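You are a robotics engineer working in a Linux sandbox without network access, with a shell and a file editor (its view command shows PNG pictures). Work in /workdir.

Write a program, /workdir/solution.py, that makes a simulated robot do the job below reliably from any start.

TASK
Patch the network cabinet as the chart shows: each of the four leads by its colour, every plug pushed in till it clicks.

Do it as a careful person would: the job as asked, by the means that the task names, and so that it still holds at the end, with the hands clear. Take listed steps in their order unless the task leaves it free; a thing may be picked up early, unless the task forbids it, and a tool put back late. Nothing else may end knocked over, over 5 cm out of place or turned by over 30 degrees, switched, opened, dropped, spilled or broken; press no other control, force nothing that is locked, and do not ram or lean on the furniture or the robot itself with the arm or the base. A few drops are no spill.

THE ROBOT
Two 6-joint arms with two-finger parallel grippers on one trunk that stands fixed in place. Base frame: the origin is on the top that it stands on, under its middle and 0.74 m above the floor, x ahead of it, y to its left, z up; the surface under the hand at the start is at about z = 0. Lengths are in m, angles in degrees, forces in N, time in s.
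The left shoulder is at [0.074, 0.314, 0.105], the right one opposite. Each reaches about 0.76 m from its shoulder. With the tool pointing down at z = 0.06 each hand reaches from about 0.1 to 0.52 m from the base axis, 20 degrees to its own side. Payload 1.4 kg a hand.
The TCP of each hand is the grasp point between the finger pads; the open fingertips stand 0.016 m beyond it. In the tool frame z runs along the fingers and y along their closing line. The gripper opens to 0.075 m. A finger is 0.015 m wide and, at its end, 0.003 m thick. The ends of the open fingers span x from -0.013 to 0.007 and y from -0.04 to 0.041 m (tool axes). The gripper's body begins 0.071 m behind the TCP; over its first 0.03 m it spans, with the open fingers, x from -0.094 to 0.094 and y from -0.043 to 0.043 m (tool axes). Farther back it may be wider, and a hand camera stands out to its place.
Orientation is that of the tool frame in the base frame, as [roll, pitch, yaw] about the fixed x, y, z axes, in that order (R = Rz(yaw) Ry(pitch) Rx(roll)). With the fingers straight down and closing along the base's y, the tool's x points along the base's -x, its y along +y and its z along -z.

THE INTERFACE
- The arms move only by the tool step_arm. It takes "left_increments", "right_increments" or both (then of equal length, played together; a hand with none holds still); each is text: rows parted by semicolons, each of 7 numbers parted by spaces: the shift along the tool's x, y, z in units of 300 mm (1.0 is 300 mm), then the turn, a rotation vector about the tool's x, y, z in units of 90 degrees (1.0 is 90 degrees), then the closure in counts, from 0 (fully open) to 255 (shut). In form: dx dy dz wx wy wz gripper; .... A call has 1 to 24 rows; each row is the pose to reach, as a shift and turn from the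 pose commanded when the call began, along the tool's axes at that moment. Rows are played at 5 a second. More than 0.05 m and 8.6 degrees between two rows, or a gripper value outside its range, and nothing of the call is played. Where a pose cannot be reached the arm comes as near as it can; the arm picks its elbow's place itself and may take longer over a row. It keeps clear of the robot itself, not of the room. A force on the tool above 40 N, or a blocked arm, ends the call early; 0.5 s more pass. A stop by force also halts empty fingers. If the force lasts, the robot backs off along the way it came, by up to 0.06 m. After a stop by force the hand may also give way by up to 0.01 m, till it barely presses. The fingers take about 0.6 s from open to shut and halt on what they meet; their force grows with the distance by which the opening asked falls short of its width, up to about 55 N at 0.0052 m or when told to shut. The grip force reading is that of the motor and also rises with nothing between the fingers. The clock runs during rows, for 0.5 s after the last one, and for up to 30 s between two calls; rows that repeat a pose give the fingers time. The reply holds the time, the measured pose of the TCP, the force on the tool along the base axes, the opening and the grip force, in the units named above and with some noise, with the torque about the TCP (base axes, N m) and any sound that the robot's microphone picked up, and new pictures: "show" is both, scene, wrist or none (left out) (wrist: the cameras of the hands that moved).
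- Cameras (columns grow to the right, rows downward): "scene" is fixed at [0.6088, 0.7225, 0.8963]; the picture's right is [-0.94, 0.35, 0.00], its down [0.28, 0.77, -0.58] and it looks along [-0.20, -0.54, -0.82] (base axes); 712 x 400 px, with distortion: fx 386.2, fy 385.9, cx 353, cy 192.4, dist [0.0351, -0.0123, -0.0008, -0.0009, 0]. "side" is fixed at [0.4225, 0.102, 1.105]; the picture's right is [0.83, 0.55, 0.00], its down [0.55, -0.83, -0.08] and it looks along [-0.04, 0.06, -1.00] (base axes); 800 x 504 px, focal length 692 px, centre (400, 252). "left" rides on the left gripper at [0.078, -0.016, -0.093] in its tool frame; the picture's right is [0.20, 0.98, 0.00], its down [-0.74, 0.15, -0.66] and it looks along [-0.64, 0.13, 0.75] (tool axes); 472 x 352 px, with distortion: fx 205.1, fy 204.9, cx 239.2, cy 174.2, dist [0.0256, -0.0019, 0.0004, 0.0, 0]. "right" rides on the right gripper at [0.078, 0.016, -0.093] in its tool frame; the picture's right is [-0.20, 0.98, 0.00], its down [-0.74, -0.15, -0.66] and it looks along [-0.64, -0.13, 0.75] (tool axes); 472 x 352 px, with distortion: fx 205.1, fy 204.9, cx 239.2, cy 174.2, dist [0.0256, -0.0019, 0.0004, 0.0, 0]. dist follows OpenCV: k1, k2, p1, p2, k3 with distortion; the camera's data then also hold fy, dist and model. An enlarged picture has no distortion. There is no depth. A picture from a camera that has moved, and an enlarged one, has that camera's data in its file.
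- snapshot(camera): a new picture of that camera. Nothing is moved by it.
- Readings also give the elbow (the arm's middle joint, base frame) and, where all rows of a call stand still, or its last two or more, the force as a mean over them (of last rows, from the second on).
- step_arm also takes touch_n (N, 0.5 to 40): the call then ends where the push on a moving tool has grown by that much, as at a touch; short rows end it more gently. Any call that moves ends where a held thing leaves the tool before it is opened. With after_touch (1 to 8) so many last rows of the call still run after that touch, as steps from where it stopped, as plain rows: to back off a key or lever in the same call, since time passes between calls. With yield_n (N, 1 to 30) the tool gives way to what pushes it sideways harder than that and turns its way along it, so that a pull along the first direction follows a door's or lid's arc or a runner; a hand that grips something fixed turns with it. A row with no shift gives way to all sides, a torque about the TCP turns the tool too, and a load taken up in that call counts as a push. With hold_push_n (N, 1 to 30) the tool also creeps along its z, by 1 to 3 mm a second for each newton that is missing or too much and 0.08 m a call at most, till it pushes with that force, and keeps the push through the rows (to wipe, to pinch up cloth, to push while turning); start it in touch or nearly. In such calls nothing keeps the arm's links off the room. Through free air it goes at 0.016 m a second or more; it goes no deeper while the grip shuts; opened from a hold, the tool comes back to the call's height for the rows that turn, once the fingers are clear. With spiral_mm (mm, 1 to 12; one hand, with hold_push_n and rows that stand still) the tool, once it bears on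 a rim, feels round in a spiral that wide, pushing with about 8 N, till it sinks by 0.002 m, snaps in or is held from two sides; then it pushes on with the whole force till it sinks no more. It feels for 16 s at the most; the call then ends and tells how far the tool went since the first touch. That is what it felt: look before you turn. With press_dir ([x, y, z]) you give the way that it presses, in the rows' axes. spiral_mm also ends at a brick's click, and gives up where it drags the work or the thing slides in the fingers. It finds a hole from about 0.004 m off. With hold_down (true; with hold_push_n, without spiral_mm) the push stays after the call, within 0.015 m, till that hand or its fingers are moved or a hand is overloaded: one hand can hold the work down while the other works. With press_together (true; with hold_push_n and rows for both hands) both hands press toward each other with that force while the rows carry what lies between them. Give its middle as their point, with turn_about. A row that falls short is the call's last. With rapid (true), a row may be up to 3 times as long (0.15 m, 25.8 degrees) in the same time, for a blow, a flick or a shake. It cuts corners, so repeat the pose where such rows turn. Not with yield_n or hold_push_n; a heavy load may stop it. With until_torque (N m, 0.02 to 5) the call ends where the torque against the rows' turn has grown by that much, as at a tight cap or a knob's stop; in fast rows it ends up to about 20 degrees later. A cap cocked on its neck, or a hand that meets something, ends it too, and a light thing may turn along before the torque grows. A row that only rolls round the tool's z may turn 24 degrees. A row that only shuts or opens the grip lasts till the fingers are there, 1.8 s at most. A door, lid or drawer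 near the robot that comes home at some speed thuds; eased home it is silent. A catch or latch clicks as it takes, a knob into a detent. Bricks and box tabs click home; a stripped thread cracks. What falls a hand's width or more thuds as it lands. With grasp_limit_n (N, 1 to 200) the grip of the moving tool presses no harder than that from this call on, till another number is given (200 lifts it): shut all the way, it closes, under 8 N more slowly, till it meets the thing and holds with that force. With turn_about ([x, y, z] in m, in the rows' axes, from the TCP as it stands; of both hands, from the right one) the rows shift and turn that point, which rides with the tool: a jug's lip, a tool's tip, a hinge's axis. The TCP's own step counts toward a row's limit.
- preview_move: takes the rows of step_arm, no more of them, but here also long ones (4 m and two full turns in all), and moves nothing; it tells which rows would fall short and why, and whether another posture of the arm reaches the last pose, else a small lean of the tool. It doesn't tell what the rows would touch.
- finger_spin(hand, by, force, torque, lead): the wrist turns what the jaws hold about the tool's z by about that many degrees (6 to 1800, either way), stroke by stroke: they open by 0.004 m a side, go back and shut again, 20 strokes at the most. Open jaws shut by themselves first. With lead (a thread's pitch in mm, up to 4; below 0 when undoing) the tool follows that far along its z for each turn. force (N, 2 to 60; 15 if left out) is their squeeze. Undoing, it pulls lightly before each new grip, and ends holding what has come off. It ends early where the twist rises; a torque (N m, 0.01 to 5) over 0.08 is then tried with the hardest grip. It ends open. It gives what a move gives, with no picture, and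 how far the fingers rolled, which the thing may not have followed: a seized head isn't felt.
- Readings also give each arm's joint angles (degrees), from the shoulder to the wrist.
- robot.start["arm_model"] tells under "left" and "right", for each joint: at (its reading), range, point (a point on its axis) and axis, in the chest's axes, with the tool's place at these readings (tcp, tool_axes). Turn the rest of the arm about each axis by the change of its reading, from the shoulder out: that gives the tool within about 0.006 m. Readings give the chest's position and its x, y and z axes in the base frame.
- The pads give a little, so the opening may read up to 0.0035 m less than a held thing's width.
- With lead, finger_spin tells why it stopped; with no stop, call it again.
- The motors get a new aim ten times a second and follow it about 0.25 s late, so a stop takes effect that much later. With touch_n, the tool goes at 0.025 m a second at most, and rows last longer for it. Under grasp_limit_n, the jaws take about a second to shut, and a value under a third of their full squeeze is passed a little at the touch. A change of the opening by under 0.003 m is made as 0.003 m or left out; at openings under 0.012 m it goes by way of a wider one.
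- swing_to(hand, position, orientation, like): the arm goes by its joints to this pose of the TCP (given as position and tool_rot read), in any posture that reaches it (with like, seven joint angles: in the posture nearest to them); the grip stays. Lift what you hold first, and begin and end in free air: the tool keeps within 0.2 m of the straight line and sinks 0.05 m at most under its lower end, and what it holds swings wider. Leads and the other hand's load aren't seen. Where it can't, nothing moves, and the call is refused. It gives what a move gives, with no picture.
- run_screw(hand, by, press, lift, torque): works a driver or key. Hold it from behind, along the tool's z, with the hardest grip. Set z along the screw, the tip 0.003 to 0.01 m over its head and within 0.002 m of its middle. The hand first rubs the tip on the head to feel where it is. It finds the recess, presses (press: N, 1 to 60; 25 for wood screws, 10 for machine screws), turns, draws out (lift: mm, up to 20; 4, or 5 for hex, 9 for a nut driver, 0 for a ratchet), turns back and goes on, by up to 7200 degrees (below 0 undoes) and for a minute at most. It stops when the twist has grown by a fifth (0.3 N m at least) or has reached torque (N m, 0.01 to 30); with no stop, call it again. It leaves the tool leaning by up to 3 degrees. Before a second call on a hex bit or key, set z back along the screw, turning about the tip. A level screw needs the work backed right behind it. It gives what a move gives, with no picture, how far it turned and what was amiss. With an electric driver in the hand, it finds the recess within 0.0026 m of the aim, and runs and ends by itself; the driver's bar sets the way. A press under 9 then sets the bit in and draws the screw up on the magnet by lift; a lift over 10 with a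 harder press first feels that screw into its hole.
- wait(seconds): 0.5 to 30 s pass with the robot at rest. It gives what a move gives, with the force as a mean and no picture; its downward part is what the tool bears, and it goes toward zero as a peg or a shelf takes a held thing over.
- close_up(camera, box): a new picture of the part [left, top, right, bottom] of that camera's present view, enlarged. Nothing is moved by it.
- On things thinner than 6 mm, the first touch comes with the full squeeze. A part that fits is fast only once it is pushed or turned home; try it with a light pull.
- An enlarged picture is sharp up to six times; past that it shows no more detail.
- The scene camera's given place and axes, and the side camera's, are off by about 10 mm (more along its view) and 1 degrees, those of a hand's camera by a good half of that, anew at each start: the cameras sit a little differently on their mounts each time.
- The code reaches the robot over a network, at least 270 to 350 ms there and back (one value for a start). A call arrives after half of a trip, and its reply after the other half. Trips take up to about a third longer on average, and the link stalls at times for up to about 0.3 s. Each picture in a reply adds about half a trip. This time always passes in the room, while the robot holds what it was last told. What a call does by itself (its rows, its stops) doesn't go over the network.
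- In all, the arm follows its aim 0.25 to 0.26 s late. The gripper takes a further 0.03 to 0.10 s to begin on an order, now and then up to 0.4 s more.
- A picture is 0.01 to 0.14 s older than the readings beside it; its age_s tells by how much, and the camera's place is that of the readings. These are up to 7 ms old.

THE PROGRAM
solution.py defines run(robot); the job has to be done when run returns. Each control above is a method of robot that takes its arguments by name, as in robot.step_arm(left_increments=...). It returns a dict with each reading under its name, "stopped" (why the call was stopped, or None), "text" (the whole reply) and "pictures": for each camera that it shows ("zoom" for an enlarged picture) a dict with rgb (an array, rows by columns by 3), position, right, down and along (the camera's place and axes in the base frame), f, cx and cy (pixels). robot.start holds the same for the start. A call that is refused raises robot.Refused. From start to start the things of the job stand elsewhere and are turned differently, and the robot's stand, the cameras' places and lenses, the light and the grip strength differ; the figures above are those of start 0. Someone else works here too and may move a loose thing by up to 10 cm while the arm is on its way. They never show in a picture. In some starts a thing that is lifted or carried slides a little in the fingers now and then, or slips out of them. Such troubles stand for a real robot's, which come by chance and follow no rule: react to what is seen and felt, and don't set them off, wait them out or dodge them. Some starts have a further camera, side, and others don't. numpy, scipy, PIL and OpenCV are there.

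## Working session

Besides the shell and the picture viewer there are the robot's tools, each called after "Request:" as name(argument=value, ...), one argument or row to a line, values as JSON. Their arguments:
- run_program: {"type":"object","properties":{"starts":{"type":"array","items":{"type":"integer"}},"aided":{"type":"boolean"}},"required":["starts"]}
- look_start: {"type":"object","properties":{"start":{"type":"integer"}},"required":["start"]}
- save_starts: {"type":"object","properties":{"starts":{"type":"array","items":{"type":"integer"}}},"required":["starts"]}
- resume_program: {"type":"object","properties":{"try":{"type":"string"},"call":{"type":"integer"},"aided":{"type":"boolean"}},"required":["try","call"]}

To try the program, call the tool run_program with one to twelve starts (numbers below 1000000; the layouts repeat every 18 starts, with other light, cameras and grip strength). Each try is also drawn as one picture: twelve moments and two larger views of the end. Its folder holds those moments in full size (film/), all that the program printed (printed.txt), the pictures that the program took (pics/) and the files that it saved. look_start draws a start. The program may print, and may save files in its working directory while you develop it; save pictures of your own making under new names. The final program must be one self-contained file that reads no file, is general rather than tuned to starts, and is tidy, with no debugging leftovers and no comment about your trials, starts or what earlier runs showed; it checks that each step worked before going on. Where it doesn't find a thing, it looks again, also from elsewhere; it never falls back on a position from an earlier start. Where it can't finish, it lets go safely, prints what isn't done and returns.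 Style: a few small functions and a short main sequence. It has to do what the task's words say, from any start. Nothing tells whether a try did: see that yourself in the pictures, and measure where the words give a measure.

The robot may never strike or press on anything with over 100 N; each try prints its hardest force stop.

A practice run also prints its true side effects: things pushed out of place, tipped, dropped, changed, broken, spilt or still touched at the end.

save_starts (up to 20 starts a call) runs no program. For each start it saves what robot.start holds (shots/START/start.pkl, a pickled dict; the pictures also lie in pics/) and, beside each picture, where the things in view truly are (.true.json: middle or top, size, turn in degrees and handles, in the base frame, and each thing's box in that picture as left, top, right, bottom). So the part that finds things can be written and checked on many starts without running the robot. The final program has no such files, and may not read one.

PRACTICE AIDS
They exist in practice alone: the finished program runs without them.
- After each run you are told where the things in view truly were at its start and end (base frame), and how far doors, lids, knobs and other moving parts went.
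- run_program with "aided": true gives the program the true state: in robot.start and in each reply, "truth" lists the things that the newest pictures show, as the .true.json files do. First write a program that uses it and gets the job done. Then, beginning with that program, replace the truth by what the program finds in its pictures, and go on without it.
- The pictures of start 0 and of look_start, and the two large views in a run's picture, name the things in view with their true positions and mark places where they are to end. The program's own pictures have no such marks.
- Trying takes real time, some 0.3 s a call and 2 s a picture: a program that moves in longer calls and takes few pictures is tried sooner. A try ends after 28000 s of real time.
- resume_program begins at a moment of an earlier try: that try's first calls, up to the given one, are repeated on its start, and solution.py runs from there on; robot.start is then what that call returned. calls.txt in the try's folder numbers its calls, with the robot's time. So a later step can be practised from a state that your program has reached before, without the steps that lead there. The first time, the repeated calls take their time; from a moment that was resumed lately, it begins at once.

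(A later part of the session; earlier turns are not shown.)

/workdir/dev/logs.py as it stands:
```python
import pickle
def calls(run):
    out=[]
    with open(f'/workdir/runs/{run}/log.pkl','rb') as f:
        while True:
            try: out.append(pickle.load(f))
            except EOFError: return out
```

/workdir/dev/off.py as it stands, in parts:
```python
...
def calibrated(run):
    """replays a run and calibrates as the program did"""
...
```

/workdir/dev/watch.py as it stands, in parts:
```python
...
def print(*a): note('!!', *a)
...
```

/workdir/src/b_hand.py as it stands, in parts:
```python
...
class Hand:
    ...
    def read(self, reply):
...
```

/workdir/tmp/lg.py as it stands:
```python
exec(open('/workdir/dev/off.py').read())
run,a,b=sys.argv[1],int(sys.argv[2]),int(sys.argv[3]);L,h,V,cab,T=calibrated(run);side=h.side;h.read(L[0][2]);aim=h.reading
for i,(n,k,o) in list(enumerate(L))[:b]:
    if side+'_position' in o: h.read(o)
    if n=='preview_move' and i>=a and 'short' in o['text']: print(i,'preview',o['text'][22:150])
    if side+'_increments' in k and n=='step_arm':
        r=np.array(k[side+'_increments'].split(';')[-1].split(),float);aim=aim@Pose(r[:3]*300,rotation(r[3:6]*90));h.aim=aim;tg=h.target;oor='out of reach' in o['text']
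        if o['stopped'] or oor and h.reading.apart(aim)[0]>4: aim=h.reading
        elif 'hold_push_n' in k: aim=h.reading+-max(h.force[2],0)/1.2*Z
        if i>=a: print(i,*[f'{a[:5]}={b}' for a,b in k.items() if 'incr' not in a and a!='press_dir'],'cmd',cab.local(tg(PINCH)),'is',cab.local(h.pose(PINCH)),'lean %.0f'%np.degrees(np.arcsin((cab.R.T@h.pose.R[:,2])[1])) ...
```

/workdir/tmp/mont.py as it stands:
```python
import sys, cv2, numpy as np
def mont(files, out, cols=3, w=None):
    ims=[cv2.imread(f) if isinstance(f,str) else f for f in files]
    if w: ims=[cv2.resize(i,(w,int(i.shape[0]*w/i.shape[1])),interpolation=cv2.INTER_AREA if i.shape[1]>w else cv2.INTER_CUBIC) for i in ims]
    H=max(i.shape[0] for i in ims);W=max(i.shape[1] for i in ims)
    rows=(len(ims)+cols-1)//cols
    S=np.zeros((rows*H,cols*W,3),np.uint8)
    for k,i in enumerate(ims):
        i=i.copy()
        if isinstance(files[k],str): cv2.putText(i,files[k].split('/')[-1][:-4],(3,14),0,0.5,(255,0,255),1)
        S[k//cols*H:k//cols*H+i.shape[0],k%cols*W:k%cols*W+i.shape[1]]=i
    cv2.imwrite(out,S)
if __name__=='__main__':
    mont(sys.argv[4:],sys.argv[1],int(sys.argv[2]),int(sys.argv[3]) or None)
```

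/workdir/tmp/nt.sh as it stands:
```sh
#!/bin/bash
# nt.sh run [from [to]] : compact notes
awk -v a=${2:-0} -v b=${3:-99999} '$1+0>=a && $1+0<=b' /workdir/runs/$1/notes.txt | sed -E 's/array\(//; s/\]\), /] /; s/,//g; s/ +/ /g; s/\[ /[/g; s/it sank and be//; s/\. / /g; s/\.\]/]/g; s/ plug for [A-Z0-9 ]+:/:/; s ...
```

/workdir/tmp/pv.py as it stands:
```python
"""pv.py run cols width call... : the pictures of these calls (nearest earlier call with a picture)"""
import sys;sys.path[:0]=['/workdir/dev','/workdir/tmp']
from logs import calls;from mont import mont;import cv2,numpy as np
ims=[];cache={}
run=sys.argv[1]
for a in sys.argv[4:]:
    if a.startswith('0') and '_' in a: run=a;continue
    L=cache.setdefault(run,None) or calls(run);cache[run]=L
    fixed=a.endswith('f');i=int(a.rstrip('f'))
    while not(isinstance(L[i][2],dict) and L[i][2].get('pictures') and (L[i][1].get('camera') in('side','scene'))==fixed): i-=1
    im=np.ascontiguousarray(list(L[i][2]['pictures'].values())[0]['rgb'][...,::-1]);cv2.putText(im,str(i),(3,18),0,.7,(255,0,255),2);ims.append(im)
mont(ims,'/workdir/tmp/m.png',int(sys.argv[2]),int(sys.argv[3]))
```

```bash
cd /workdir && tmp/nt.sh 025_start13 | grep -v "held\|=>\|press" | head -40; python3 tmp/pv.py 027_start5 4 420 113f 110 117 118; python3 - <<'E'
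import sys;sys.path[:0]=['/workdir/dev']
from logs import calls
print([(i,n[:4]) for i,(n,k,o) in enumerate(calls('027_start5')) if 106<i<122])
E
```

```text
33 survey left 
33 green BEDROOM
44 grasp [-270 -195 4] az -35 cost 0 | true [-270 -197 6] 90 -35
92 green 1
101 grasp [-196 -21 6] az -27 cost 0 | true [-197 -25 8] 81 -27
146 red WALL PAD
157 grasp [170 -143 4] az -13 cost 0 | true [170 -146 6] 90 -13
198 !! red: the plug cannot be turned nose down
205 laid [180 -210 26]
205 red WALL PAD
232 grasp [184 -223 19] az -73 cost 17 0 0 -17 -6 28 | true [180 -223 21] 38 -77
279 !! red: the plug cannot be turned nose down
286 laid [160 -210 26]
286 red WALL PAD
307 grasp [206 -277 5] az -50 cost 10 -14 -10 0 -6 28 | true [202 -277 8] 86 39
315 !! red: the plug does not sit well in the fingers
321 laid [200 -240 26]
321 red 2
329 !! red: the plug cannot be reached
332 red 2
344 !! red: the plug cannot be reached
347 red 2
355 !! red: the plug cannot be reached
358 yellow LINE IN
404 !! yellow: the plug is no longer where it was
407 yellow LINE IN
450 !! yellow: the plug is no longer where it was
453 yellow LINE IN
498 !! yellow: the plug is no longer where it was
501 yellow UPLINK
545 !! yellow: the plug is no longer where it was
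548 yellow UPLINK
593 !! yellow: the plug is no longer where it was
596 yellow UPLINK
644 !! yellow: the arm does not get where it is sent
647 black DC OUT
647 !! black: the way is blocked
650 black DC OUT
650 !! black: the way is blocked
653 black DC OUT
[(107, 'step'), (108, 'step'), (109, 'snap'), (110, 'clos'), (111, 'clos'), (112, 'prev'), (113, 'step'), (114, 'snap'), (115, 'clos'), (116, 'prev'), (117, 'step'), (118, 'snap'), (119, 'clos'), (120, 'prev'), (121, 'step')]
```

View /workdir/tmp/m.png

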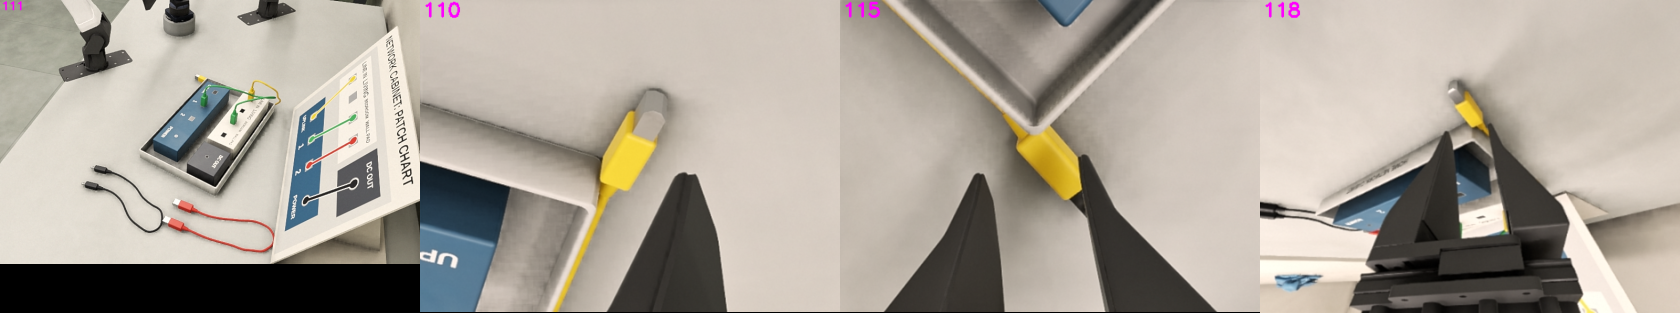

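```bash
cd /workdir && python3 tmp/lg.py 025_start13 357 408 | tr -s ' ' | cut -c1-210 | head -24; python3 tmp/lg.py 025_start13 638 651 | tr -s ' '| cut -c1-210; python3 tmp/lg.py 025_start2 300 313 | tr -s ' '| cut -c1-210; python3 tmp/pv.py 025_start13 4 420 404f 360 380 404
```

```text
357 grasp=200 cmd [ 200.5 -315.7 193.7] is [ 199.9 -314.9 189.8] lean 0 F [ 0. -0. 1.] 28.1/0 
358 cmd [ 227.8 -318. 232.1] is [ 226.3 -317.3 226.8] lean -0 F [-1. -0. -2.] 28.1/0 
359 cmd [-108.7 -196.9 247.6] is [-109.1 -197.5 239.2] lean 15 F [ 1. -1. -2.] 28.1/0 
361 cmd [-138.2 -366.5 246.6] is [-137.4 -366.7 241.7] lean -8 F [ 0. -0. 1.] 28.1/0 
363 cmd [ -84.9 -215.8 183.3] is [ -83.8 -217.3 177.4] lean 7 F [-1. 0. 2.] 28.1/0 
365 cmd [-109. -356.8 182.5] is [-107.5 -357. 175.6] lean -4 F [-2. 0. 2.] 28.1/0 
367 cmd [ 14.6 -125.3 246.4] is [ 13.4 -126.7 237.9] lean 25 F [1. 1. 3.] 28.1/0 
369 cmd [ 17.4 -155.9 182.3] is [ 18.5 -154.2 175.5] lean 12 F [-1. -0. 1.] 28.1/0 
371 cmd [ 132.1 -186. 180.4] is [ 133.3 -185.8 175.3] lean 10 F [-1. 1. 1.] 28.1/0 
373 cmd [ 152.5 -161.8 244. ] is [ 150.9 -163. 236.3] lean 20 F [1. 0. 0.] 28.1/0 
375 cmd [ 193.2 -315.3 178.4] is [ 195.6 -312.4 175.4] lean 0 F [ 1. -0. 1.] 28.1/0 
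377 cmd [ 228.9 -317.8 251.3] is [ 227.7 -316.3 244.5] lean -1 F [ 0. 1. -2.] 28.1/0 
379 cmd [ 86.9 -45.9 220.5] is [ 83.8 -46.6 210.1] lean 32 F [ 0. -3. -1.] 28.1/0 
380 cmd [-345.5 24.7 156.5] is [-347.7 21.8 146.3] lean 19 F [ 6. -4. -4.] 28.1/0 
381 cmd [-343.2 27.6 166.7] is [-345.7 24.2 157.2] lean 19 F [ 6. -5. -2.] 28.1/0 
383 cmd [-343.4 -125.1 164.4] is [-343.8 -124.2 153.7] lean 6 F [-0. 1. -0.] 28.1/0 
385 cmd [-220.7 25.6 165.1] is [-222.3 25.6 154.5] lean 12 F [ 3. -4. -3.] 28.1/0 
388 cmd [-222.2 -125.9 164. ] is [-222.7 -127.5 155.2] lean 5 F [-4. 3. 2.] 28.1/0 
398 cmd [-162. -128.2 53.6] is [-160.5 -131.9 45.7] lean -0 F [-2. 1. 0.] 28.1/0 
405 cmd [-162. -128.3 68.6] is [-162.4 -130.5 59.1] lean -0 F [ 1. -0. -2.] 28.1/0 
406 grasp=200 cmd [-162. -128.3 68.6] is [-162.4 -130.3 59.1] lean -0 F [ 0. 0. -2.] 28.1/0 
407 cmd [-162. -128.4 103.6] is [-160.9 -131.8 94.8] lean -0 F [-0. 0. -2.] 28.1/0 
638 cmd [ 82. -126.9 164. ] is [ 81.1 -125.5 158.5] lean 10 F [-0. 2. 2.] 28.1/0 
640 cmd [224.3 21.5 164.6] is [222.6 25.4 155.4] lean 9 F [-2. -5. -3.] 28.1/0 
642 cmd [346.3 21.2 165.5] is [306.9 27.4 156.8] lean 13 F [ 1. -0. 1.] 28.1/0 row 5 (row 5: the arm would meet the other arm; short by 0.016 m and 2.0 degrees)
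643 cmd [343.8 24.2 155.3] is [306.9 27.4 156.8] lean 13 F [-0. 0. -0.] 28.1/0 row 1 (row 1: the arm would meet the other arm; short by 0.019 m and 2.0 degrees)
644 cmd [343.8 24.2 155.3] is [306.9 27.4 156.8] lean 13 F [1. 1. 0.] 28.1/0 row 1 (row 1: the arm would meet the other arm; short by 0.019 m and 2.0 degrees)
645 cmd [306.9 27.4 171.8] is [306.6 29. 169.3] lean 13 F [-3. -5. -3.] 28.1/0 
646 grasp=200 cmd [306.9 27.4 171.8] is [306.6 29.1 169.3] lean 13 F [-3. -3. -3.] 28.1/0 
647 cmd [322.6 48.4 212.9] is [306.6 29.1 169.3] lean 13 F [-4. -4. -4.] 28.1/0 row 1 (row 1: the arm would meet the other arm; short by 0.009 m and 0.0 degrees)
648 cmd [307.4 30.2 184.5] is [306.6 29.1 169.3] lean 13 F [-3. -4. -4.] 28.1/0 row 1 (row 1: the arm would meet the other arm; short by 0.008 m and 0.0 degrees)
649 grasp=200 cmd [306.6 29.1 169.3] is [306.6 29.1 169.3] lean 13 F [-3. -4. -4.] 28.1/0 
650 cmd [314.9 40.7 207.4] is [306.6 29.1 169.3] lean 13 F [-3. -4. -3.] 28.1/0 row 1 (row 1: the arm would meet the other arm; short by 0.009 m and 0.0 degrees)
300 cmd [ 184.6 -374.9 256. ] is [ 196.8 -378.2 256.9] lean -3 F [ 1. 1. -1.] 28.6/0 
301 cmd [ 172. -375.8 254.1] is [ 192.2 -380.7 255.1] lean -3 F [1. 1. 1.] 28.6/0 
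306 preview hort: row 1 (row 1: joint 4 at its end (1 is at the shoulder); short by 0.011 m and 2.0 degrees; another posture of the arm reac
307 cmd [ 201.5 -108.7 45.1] is [ 184.6 -376.2 258.5] lean -3 F [ 1. -2. -0.] 28.6/0 row 1 (row 1: joint 4 at its end (1 is at the shoulder); short by 0.012 m and 2.0 degrees)
308 cmd [ 224.8 -110.5 67.1] is [ 177.6 -373. 260.6] lean -3 F [ 2. -2. -0.] 28.6/0 row 1 (row 1: joint 4 at its end (1 is at the shoulder); short by 0.011 m and 1.0 degrees)
309 cmd [ 223.1 -112.3 46.7] is [ 188.1 -112.4 37.8] lean -0 F [ 1. -1. 1.] 28.6/0 
310 cmd [ 221.9 -112.3 61.7] is [ 188.6 -112.1 50.5] lean -0 F [-1. 0. -2.] 28.6/0 
311 grasp=200 cmd [ 221.9 -112.3 61.7] is [ 188.7 -112. 50.5] lean -0 F [ 1. -0. -2.] 28.6/0 
312 cmd [ 221.9 -112.3 96.6] is [ 192.3 -112.3 84.6] lean -0 F [-1. 0. -2.] 28.6/0 
```

View /workdir/tmp/m.png

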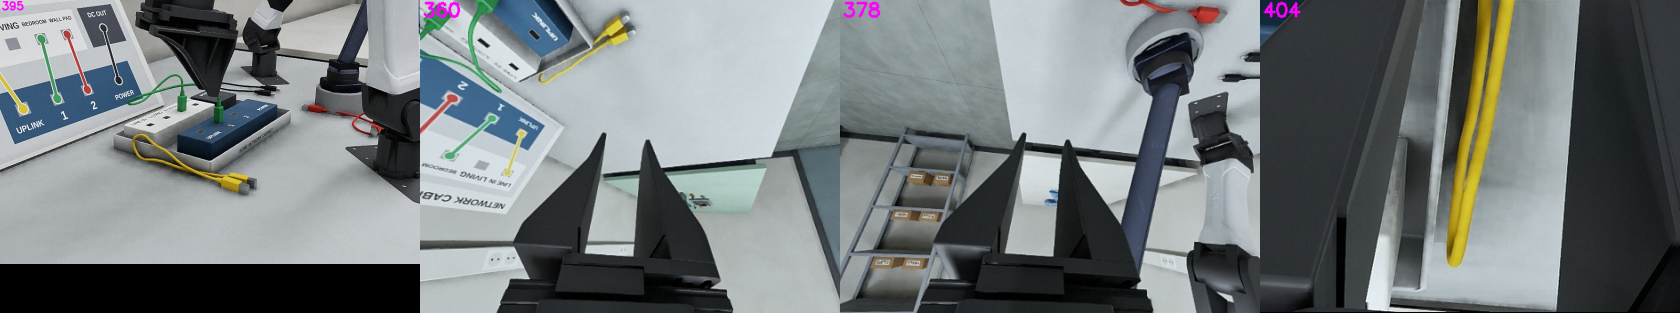

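```bash
cd /workdir && tmp/nt.sh 025_start1 | grep -v "held\|=>\|press\|laid" | cut -c1-90| head -48; cat > tmp/t29.py <<'E'
exec(open('/workdir/dev/off.py').read())
# zoomed pictures of lying plugs in a range of calls
ims=[]
for spec in sys.argv[2:]:
    run,a,b,n=spec.split(':');L,h,V,cab,T=calibrated(run)
    vs=[v for v in V if int(a)<=v.index<=int(b) and v.f>400 and v.gap>18]
    for v in vs[::max(1,len(vs)//int(n))][:int(n)]:
        im=np.ascontiguousarray(v.rgb[...,::-1]);cv2.putText(im,str(v.index),(3,28),0,1,(255,0,255),2);ims.append(im)
mont(ims,'/workdir/tmp/m.png',int(sys.argv[1]),280)
E
python3 tmp/t29.py 6 025_start2:206:349:12 025_start13:384:400:6
```

```text
37 survey right 
37 green BEDROOM
46 grasp [-330 -154 4] az 40 cost 0 | true [-328 -155 6] 90 40
109 green 1
118 grasp [-215 -14 9] az -43 cost 0 | true [-217 -16 11] 74 -47
155 !! green: the socket is out of reach
161 green 1
170 grasp [-184 39 4] az 40 cost 0 | true [-181 35 10] 82 36
196 !! green: the socket is out of reach
202 green 1
215 grasp [-179 25 11] az 65 cost 0 | true [-177 26 12] 78 53
223 !! green: the plug does not sit well in the fingers
229 red WALL PAD
241 grasp [222 17 5] az 9 cost 0 | true [221 13 6] 90 8
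276 red 2
289 grasp [164 23 15] az 19 cost 36 -28 0 0 -6 28 | true [164 20 14] 69 30
295 !! red: the fingers do not get down to the plug
298 red 2
311 grasp [164 23 14] az 19 cost 36 -28 0 0 -6 28 | true [164 20 14] 69 30
316 !! red: the fingers do not get down to the plug
319 red 2
332 grasp [164 23 15] az 19 cost 36 -14 6 0 -6 28 | true [164 20 14] 69 30
336 !! red: the fingers do not get down to the plug
339 yellow LINE IN
354 grasp [-200 -92 4] az 15 cost 0 | true [-200 -92 6] 90 14
399 yellow UPLINK
408 grasp [-214 -58 5] az -24 cost 0 | true [-214 -59 8] 85 -115
464 !! yellow: the plug cannot be turned nose down
470 yellow UPLINK
479 grasp [-230 -62 6] az 16 cost 0 | true [-229 -64 9] 83 -74
527 !! yellow: the plug cannot be turned nose down
533 yellow UPLINK
542 grasp [-208 -86 7] az 44 cost 0 | true [-206 -87 10] 80 -46
599 !! yellow: the plug cannot be turned nose down
605 black DC OUT
650 !! black: the plug cannot be reached
653 black DC OUT
751 !! black: the plug cannot be reached
754 black DC OUT
798 !! black: the plug cannot be reached
801 black POWER
896 !! black: the plug cannot be reached
899 black POWER
996 !! black: the plug cannot be reached
999 black POWER
1103 !! black: the plug is no longer where it was
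1107 !! not done: ['UPLINK' '1' '2' 'DC OUT' 'POWER']
```

View /workdir/tmp/m.png

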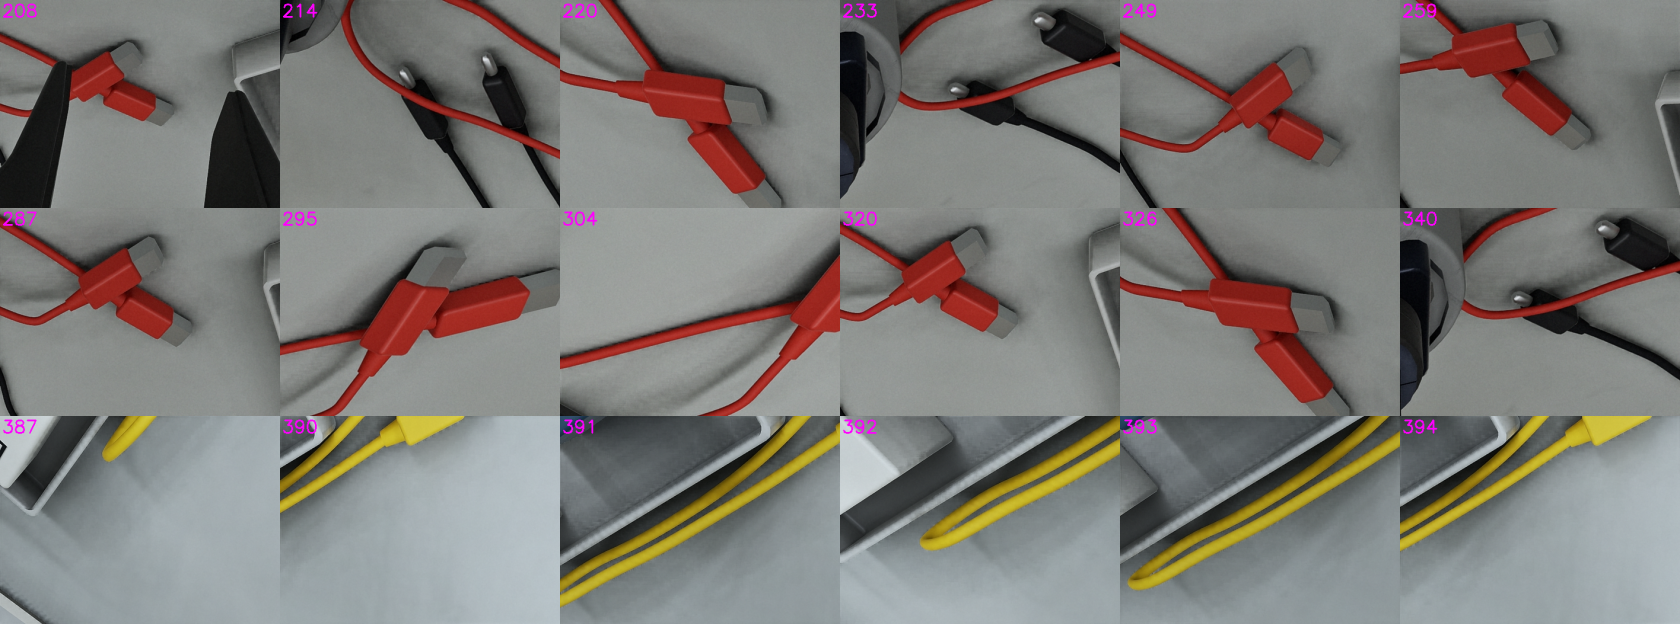

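```bash
cd /workdir && wc -l src/*.py dev/*.py && cat src/a_geometry.py src/b_hand.py
```

```text
  193 src/a_geometry.py
  139 src/b_hand.py
  130 src/c_cabinet.py
  118 src/d_calibrate.py
  117 src/e_plug.py
  109 src/f_room.py
  102 src/g_survey.py
   74 src/h_search.py
  146 src/i_handle.py
  106 src/j_plug_in.py
   44 src/y_main.py
   55 dev/aid.py
   27 dev/e1.py
   34 dev/e2.py
   41 dev/e3.py
   22 dev/e4.py
   24 dev/e5.py
   23 dev/e6.py
   15 dev/e7.py
   55 dev/ex.py
   20 dev/hook.py
   45 dev/kin.py
    7 dev/logs.py
   45 dev/off.py
   16 dev/restore.py
   14 dev/s1.py
   11 dev/s2.py
   12 dev/s3.py
   34 dev/s4.py
    8 dev/s5.py
    7 dev/truth.py
   19 dev/vis0.py
   63 dev/watch.py
   14 dev/x1.py
   10 dev/x2.py
   16 dev/x3.py
    6 dev/x4.py
    6 dev/x5.py
 1927 total
"""Patches the network cabinet as its chart shows.

The arm that faces the cabinet does the work and sees with its hand camera. It takes each plug
from the table with a light grip, turns it nose down between the fingers against the back of the
switch, lines it up over its socket and pushes it in until it clicks.

Lengths are in mm and angles in degrees. The cabinet's frame has u along the rows of sockets, v
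from the switch toward the panel and z up from the table.
"""
import re
from itertools import islice, product

import cv2
import numpy as np
from scipy.optimize import least_squares

X, Y, Z = np.eye(3)


class Trouble(Exception):
    """A step has not worked."""


# ------------------------------------------------------------------ geometry

def rotation(vector):
    return cv2.Rodrigues(np.radians(np.asarray(vector, float)))[0]


def turn_of(matrix):
    return np.degrees(cv2.Rodrigues(matrix)[0].ravel())


def unit(vector):
    return vector / np.linalg.norm(vector)


def heading(vector):
    return np.degrees(np.arctan2(vector[1], vector[0]))


def wrap(angle):
    return (angle + 180) % 360 - 180


class Pose:
    """A frame: its origin p and its axes, the columns of R."""

    def __init__(self, p=(0, 0, 0), R=np.eye(3)):
        self.p, self.R = np.asarray(p, float), R

    def __call__(self, points):
        return np.asarray(points, float) @ self.R.T + self.p

    def __matmul__(self, other):
        return Pose(self(other.p), self.R @ other.R)

    def __add__(self, shift):
        return Pose(self.p + shift, self.R)

    def local(self, points):
        return (np.asarray(points, float) - self.p) @ self.R

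    def inverse(self):
        return Pose(-self.p @ self.R, self.R.T)

    def toward(self, other, part):
        return Pose(self.p + part * (other.p - self.p), self.R @ rotation(part * turn_of(self.R.T @ other.R)))

    def apart(self, other):
        return np.linalg.norm(other.p - self.p), np.linalg.norm(turn_of(self.R.T @ other.R))


def upright(x, y, yaw, z=0):
    return Pose((x, y, z), rotation(yaw * Z))


def tool_axes(facing, lean):
    """The fingers point down, the camera is on the side `facing`, and the hand leans to that side."""
    return rotation(facing * Z) @ rotation(lean * Y) @ np.diag([1., -1., -1.])


# ------------------------------------------------------------------ the arm's links

SHOULDER = {'left': np.array([60., 300., 105.]), 'right': np.array([60., -300., 105.])}
LOWEST = np.array([-145., -88., 2., -88., 2., -118.])
HIGHEST = np.array([145., 118., 175., 88., 178., 118.])
BENT = np.array([0, 0, 30, 0, 0, 0])  # the elbow stays this far from its limit, so that there is reach to spare
FLANGE = np.array([[0., 0., 1.], [0., 1., 0.], [-1., 0., 0.]])


def forward(side, q):
    """The tool's pose at these joint angles, and the frame of the wrist's second joint."""
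    R = rotation(q[0] * Z)
    p = SHOULDER[side] + 20 * R[:, 0]
    for angle, link in ((q[1], (0, 0, 264)), (q[2] - 90, (245, 0, 60)), (q[3], (74, 0, 0))):
        R = R @ rotation(angle * Y)
        p = p + R @ link
    wrist = Pose(p, R)
    R = R @ rotation((90 - q[4]) * Z) @ rotation(q[5] * X)
    return Pose(p + R @ (166.3, 0, -44), R @ FLANGE), wrist


def joints_for(side, pose):
    """The joint angles that put the tool at this pose; beyond its length the arm stretches toward it."""
    wrist = pose((-44, 0, -166.3)) - SHOULDER[side]
    swivel = heading(wrist)
    along = rotation(-swivel * Z) @ pose.R[:, 2]
    pitch = (np.arctan2(-along[2], along[0]) + np.pi / 2) % (2 * np.pi) - np.pi / 2
    yaw = np.degrees(np.arcsin(np.clip(along[1], -1, 1)))
    out = np.hypot(wrist[0], wrist[1]) - 20 - 74 * np.cos(pitch)
    up = wrist[2] + 74 * np.sin(pitch)
    upper, fore = 264, np.hypot(245, 60)
    cosine = np.clip((out ** 2 + up ** 2 - upper ** 2 - fore ** 2) / (2 * upper * fore), -1, 1)
    bend = np.arccos(cosine)
    shoulder = np.degrees(np.arctan2(out, up) - np.arctan2(fore * np.sin(bend), upper + fore * cosine))
    elbow, pitch = np.degrees(bend + np.arctan2(60, 245)), np.degrees(pitch)
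    roll = (rotation(swivel * Z) @ rotation(pitch * Y) @ rotation(yaw * Z)).T @ pose.R @ FLANGE.T
    return np.array([swivel, shoulder, elbow, pitch - shoulder - elbow + 90, 90 - yaw, heading(roll[1:, 1])])


# ------------------------------------------------------------------ pictures

def camera_pose(picture):
    axes = np.column_stack([picture['right'], picture['down'], picture['along']])
    left, _, right = np.linalg.svd(axes)
    return Pose(1000 * np.asarray(picture['position']), left @ right)


class View:
    """A hand camera's picture without distortion, with the joint readings and the camera's best-known pose."""

    def __init__(self, hand, picture):
        self.f = picture['f']
        self.centre = np.array([picture['cx'], picture['cy']]) - .5
        self.rgb = np.ascontiguousarray(picture['rgb'])
        if picture.get('dist') is not None:
            lens = np.array([[self.f, 0, self.centre[0]], [0, picture['fy'], self.centre[1]], [0, 0, 1]])
            plain = np.array([[self.f, 0, self.centre[0]], [0, self.f, self.centre[1]], [0, 0, 1]])
            maps = cv2.initUndistortRectifyMap(lens, np.asarray(picture['dist'], float), None, plain,
                                               self.rgb.shape[1::-1], cv2.CV_32FC1)
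            self.rgb = cv2.remap(self.rgb, *maps, cv2.INTER_CUBIC, borderMode=cv2.BORDER_REPLICATE)
        self.size = np.array(self.rgb.shape[1::-1])
        self.q = joints_for(hand.side, camera_pose(picture) @ hand.given_mount.inverse())
        self.hand, self.gap, self.play = hand, hand.gap, np.zeros(6)
        self.place()

    def place(self):
        self.tool = self.hand.tool_at(self.q + self.play)
        self.pose = self.tool @ self.hand.mount

    def project(self, points, pose=None):
        local = (pose or self.pose).local(points)
        return self.centre + self.f * local[..., :2] / np.maximum(local[..., 2:], 1)

    def shows(self, points, border=0):
        pixels = self.project(points)
        return np.all((pixels >= border) & (pixels < self.size - 1 - border), axis=-1)

    def ray(self, pixel):
        return self.pose.R @ unit(np.append(np.asarray(pixel) - self.centre, self.f))

    def sample(self, image, points):
        pixels = self.project(points).astype(np.float32)
        return cv2.remap(image, pixels[..., 0], pixels[..., 1], cv2.INTER_LINEAR)

    def covered(self, shapes):
        """The mask of convex shapes, each given by its corners."""
        mask = np.zeros(self.rgb.shape[:2], np.uint8)
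        for corners in shapes:
            if self.pose.local(corners)[:, 2].max() > 10:
                cv2.fillConvexPoly(mask, cv2.convexHull(np.clip(self.project(corners), -9e3, 9e3).astype(np.int32)), 1)
        return mask > 0

    def gripper(self, far_finger=True):
        near = np.sign(self.hand.mount.p[1])
        fingers = [(FINGER + (0, self.gap / 2, 0)) * (1, sign, 1) for sign in (near, -near)[:1 + far_finger]]
        return self.covered([self.tool(shape) for shape in (*fingers, block(-90, 8, -48, 48, -95, -63))])


def block(x0, x1, y0, y1, z0, z1):
    return np.array([(x, y, z) for x in (x0, x1) for y in (y0, y1) for z in (z0, z1)], float)


FINGER = np.vstack([block(-4, 4, -.5, 3.5, 16, 17), block(-95, 8, -1, 22, -65, -51)])


def grid(frame, half_x, half_y, step):
    """Points that cover a rectangle around a frame's origin, as rows (y) by columns (x)."""
    x, y = (step * np.arange(-round(half / step), round(half / step) + 1) for half in (half_x, half_y))
    return frame.p + x[None, :, None] * frame.R[:, 0] + y[:, None, None] * frame.R[:, 1]




# ------------------------------------------------------------------ a hand

PINCH = np.array([-2, 0, 11])  # where the fingers hold a plug that they took from a surface
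FINGERTIPS = np.array([(0, -8, 10), (0, 8, 10)])
STIFFNESS = 1.2  # N for each mm by which the hand is held back from its aim


def closure_for(gap):
    return int(255 * (1 - gap / 75))


class Hand:
    """Moves one arm and takes its pictures. Poses are true ones; joint angles are those of the motors."""

    def __init__(self, robot, side):
        self.robot, self.side = robot, side
        self.base, self.offsets = Pose(), np.zeros(6)
        self.closure, self.clicked, self.load = 0, False, FINGERTIPS
        self.read(robot.start)
        self.aim = self.reading
        self.whole = robot.start['pictures'][side]
        self.mount = self.given_mount = self.reading.inverse() @ camera_pose(self.whole)
        self.views = [View(self, self.whole)]

    def call(self, control, **arguments):
        try:
            return getattr(self.robot, control)(**arguments)
        except self.robot.Refused as refusal:
            raise Trouble('the robot refuses: %s' % refusal)

    def read(self, reply):
        roll, pitch, yaw = reply[self.side + '_tool_rot']
        axes = rotation(yaw * Z) @ rotation(pitch * Y) @ rotation(roll * X)
        self.reading = Pose(1000 * np.array(reply[self.side + '_position']), axes)
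        self.gap, self.squeeze = 1000 * reply[self.side + '_finger_gap'], reply[self.side + '_grip_force']
        self.force = np.array(reply[self.side + '_contact_force'])
        self.clicked |= bool(reply.get('heard')) and 'thud' not in str(reply['heard'])
        return reply

    def tool_at(self, q):
        return self.base @ forward(self.side, q + self.offsets)[0]

    def joints(self, pose):
        return joints_for(self.side, self.base.inverse() @ pose) - self.offsets

    @property
    def q(self):
        """The joint angles that the arm is told to have."""
        return joints_for(self.side, self.aim)

    @property
    def target(self):
        return self.tool_at(self.q)

    @property
    def pose(self):
        return self.tool_at(joints_for(self.side, self.reading))

    def margin(self, pose):
        """How far the joints are from their limits at this pose; below 0 it is out of reach."""
        q = self.joints(pose)
        return min((q - LOWEST - BENT).min(), (HIGHEST - q).min())

    def rows(self, path):
        """A list of joint angles as the argument of a move, and the aim at its end."""
        aims = [forward(self.side, np.clip(q, LOWEST + .5, HIGHEST - .5))[0] for q in path]
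        steps = [self.aim.inverse() @ aim for aim in aims]
        rows = [' '.join('%.5f' % value for value in (*step.p / 300, *turn_of(step.R) / 90)) + ' %d' % self.closure for step in steps]
        return {self.side + '_increments': ';'.join(rows)}, aims[-1]

    def follow(self, path, **options):
        """Plays a list of joint angles, one a row, and gives the last reply."""
        for first in range(0, len(path), 24):
            rows, aim = self.rows(path[first:first + 24])
            reply = self.read(self.call('step_arm', **rows, **options))
            if reply['stopped'] or 'out of reach' in reply['text'] and self.reading.apart(aim)[0] > 4:
                self.aim = self.reading
                break
            self.aim = aim
        return reply

    def reaches(self, way, poses):
        """Whether the arm would get to these poses, after a list of joint angles, without meeting the robot itself."""
        way = way[::-(len(way) // (24 - len(poses)) + 1)][::-1]
        text = self.call('preview_move', **self.rows(way + [self.joints(pose) for pose in poses])[0])['text']
        short = re.search(r'fall short: row ([\d, ]+)', text)
        return not short or int(re.findall(r'\d+', short[1])[-1]) <= len(way)

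    def trace(self, poses, **options):
        return self.follow([self.joints(pose) for pose in poses], **options)

    def line(self, goal, step=25, **options):
        return self.trace(straight(self.target, goal, step), **options)

    def settle(self, goal, within=.8, tries=4):
        """Makes up for the soft joints until the tool is at the goal."""
        for _ in range(tries):
            pose, target = self.pose, self.target
            if np.linalg.norm(goal(PINCH) - pose(PINCH)) < within and pose.apart(goal)[1] < 1.5:
                return
            if pose.apart(target)[0] > 16:
                raise Trouble('the hand is held up by something')
            self.line(Pose(target.p + goal.p - pose.p, goal.R @ pose.R.T @ target.R))

    def ease(self):
        """Stops pressing down."""
        self.line(self.target + max(self.pose.p[2] - self.target.p[2], 0) * Z, 10)

    def grip(self, gap, force=200):
        self.closure = closure_for(gap)
        return self.follow([self.q] * 2, grasp_limit_n=force)

    def look(self, at=None, zoom=1):
        """The camera's whole picture, or the part around a point enlarged."""
        if at is None:
            self.views.append(View(self, self.call('snapshot', camera=self.side)['pictures'][self.side]))
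            return self.views[-1]
        size = np.array(self.whole['rgb'].shape[1::-1])
        local = (self.pose @ self.mount).local(at)
        middle = np.array([self.whole['cx'], self.whole['cy']]) + self.whole['f'] * local[:2] / local[2]
        corner = np.clip(middle - size / zoom / 2, 0, size - size / zoom)
        box = [float(value) for value in (*corner, *corner + size / zoom)]
        return View(self, self.call('close_up', camera=self.side, box=box)['pictures']['zoom'])


def straight(start, goal, step, turn=7):
    """Poses along a straight line, at most `step` and `turn` apart."""
    length, angle = start.apart(goal)
    count = int(max(length / step, angle / turn)) + 1
    return [start.toward(goal, (i + 1) / count) for i in range(count)]


def by_joints(side, start, goal, step=35, turn=7.5):
    """Joint angles evenly from start to goal, so close that the tool's poses are at most `step` and `turn` apart."""
    poses = [forward(side, q)[0] for q in np.linspace(start, goal, 9)]
    length, angle = 8 * np.max([a.apart(b) for a, b in zip(poses, poses[1:])], axis=0)
    return list(np.linspace(start, goal, int(max(length / step, angle / turn)) + 2)[1:])
```

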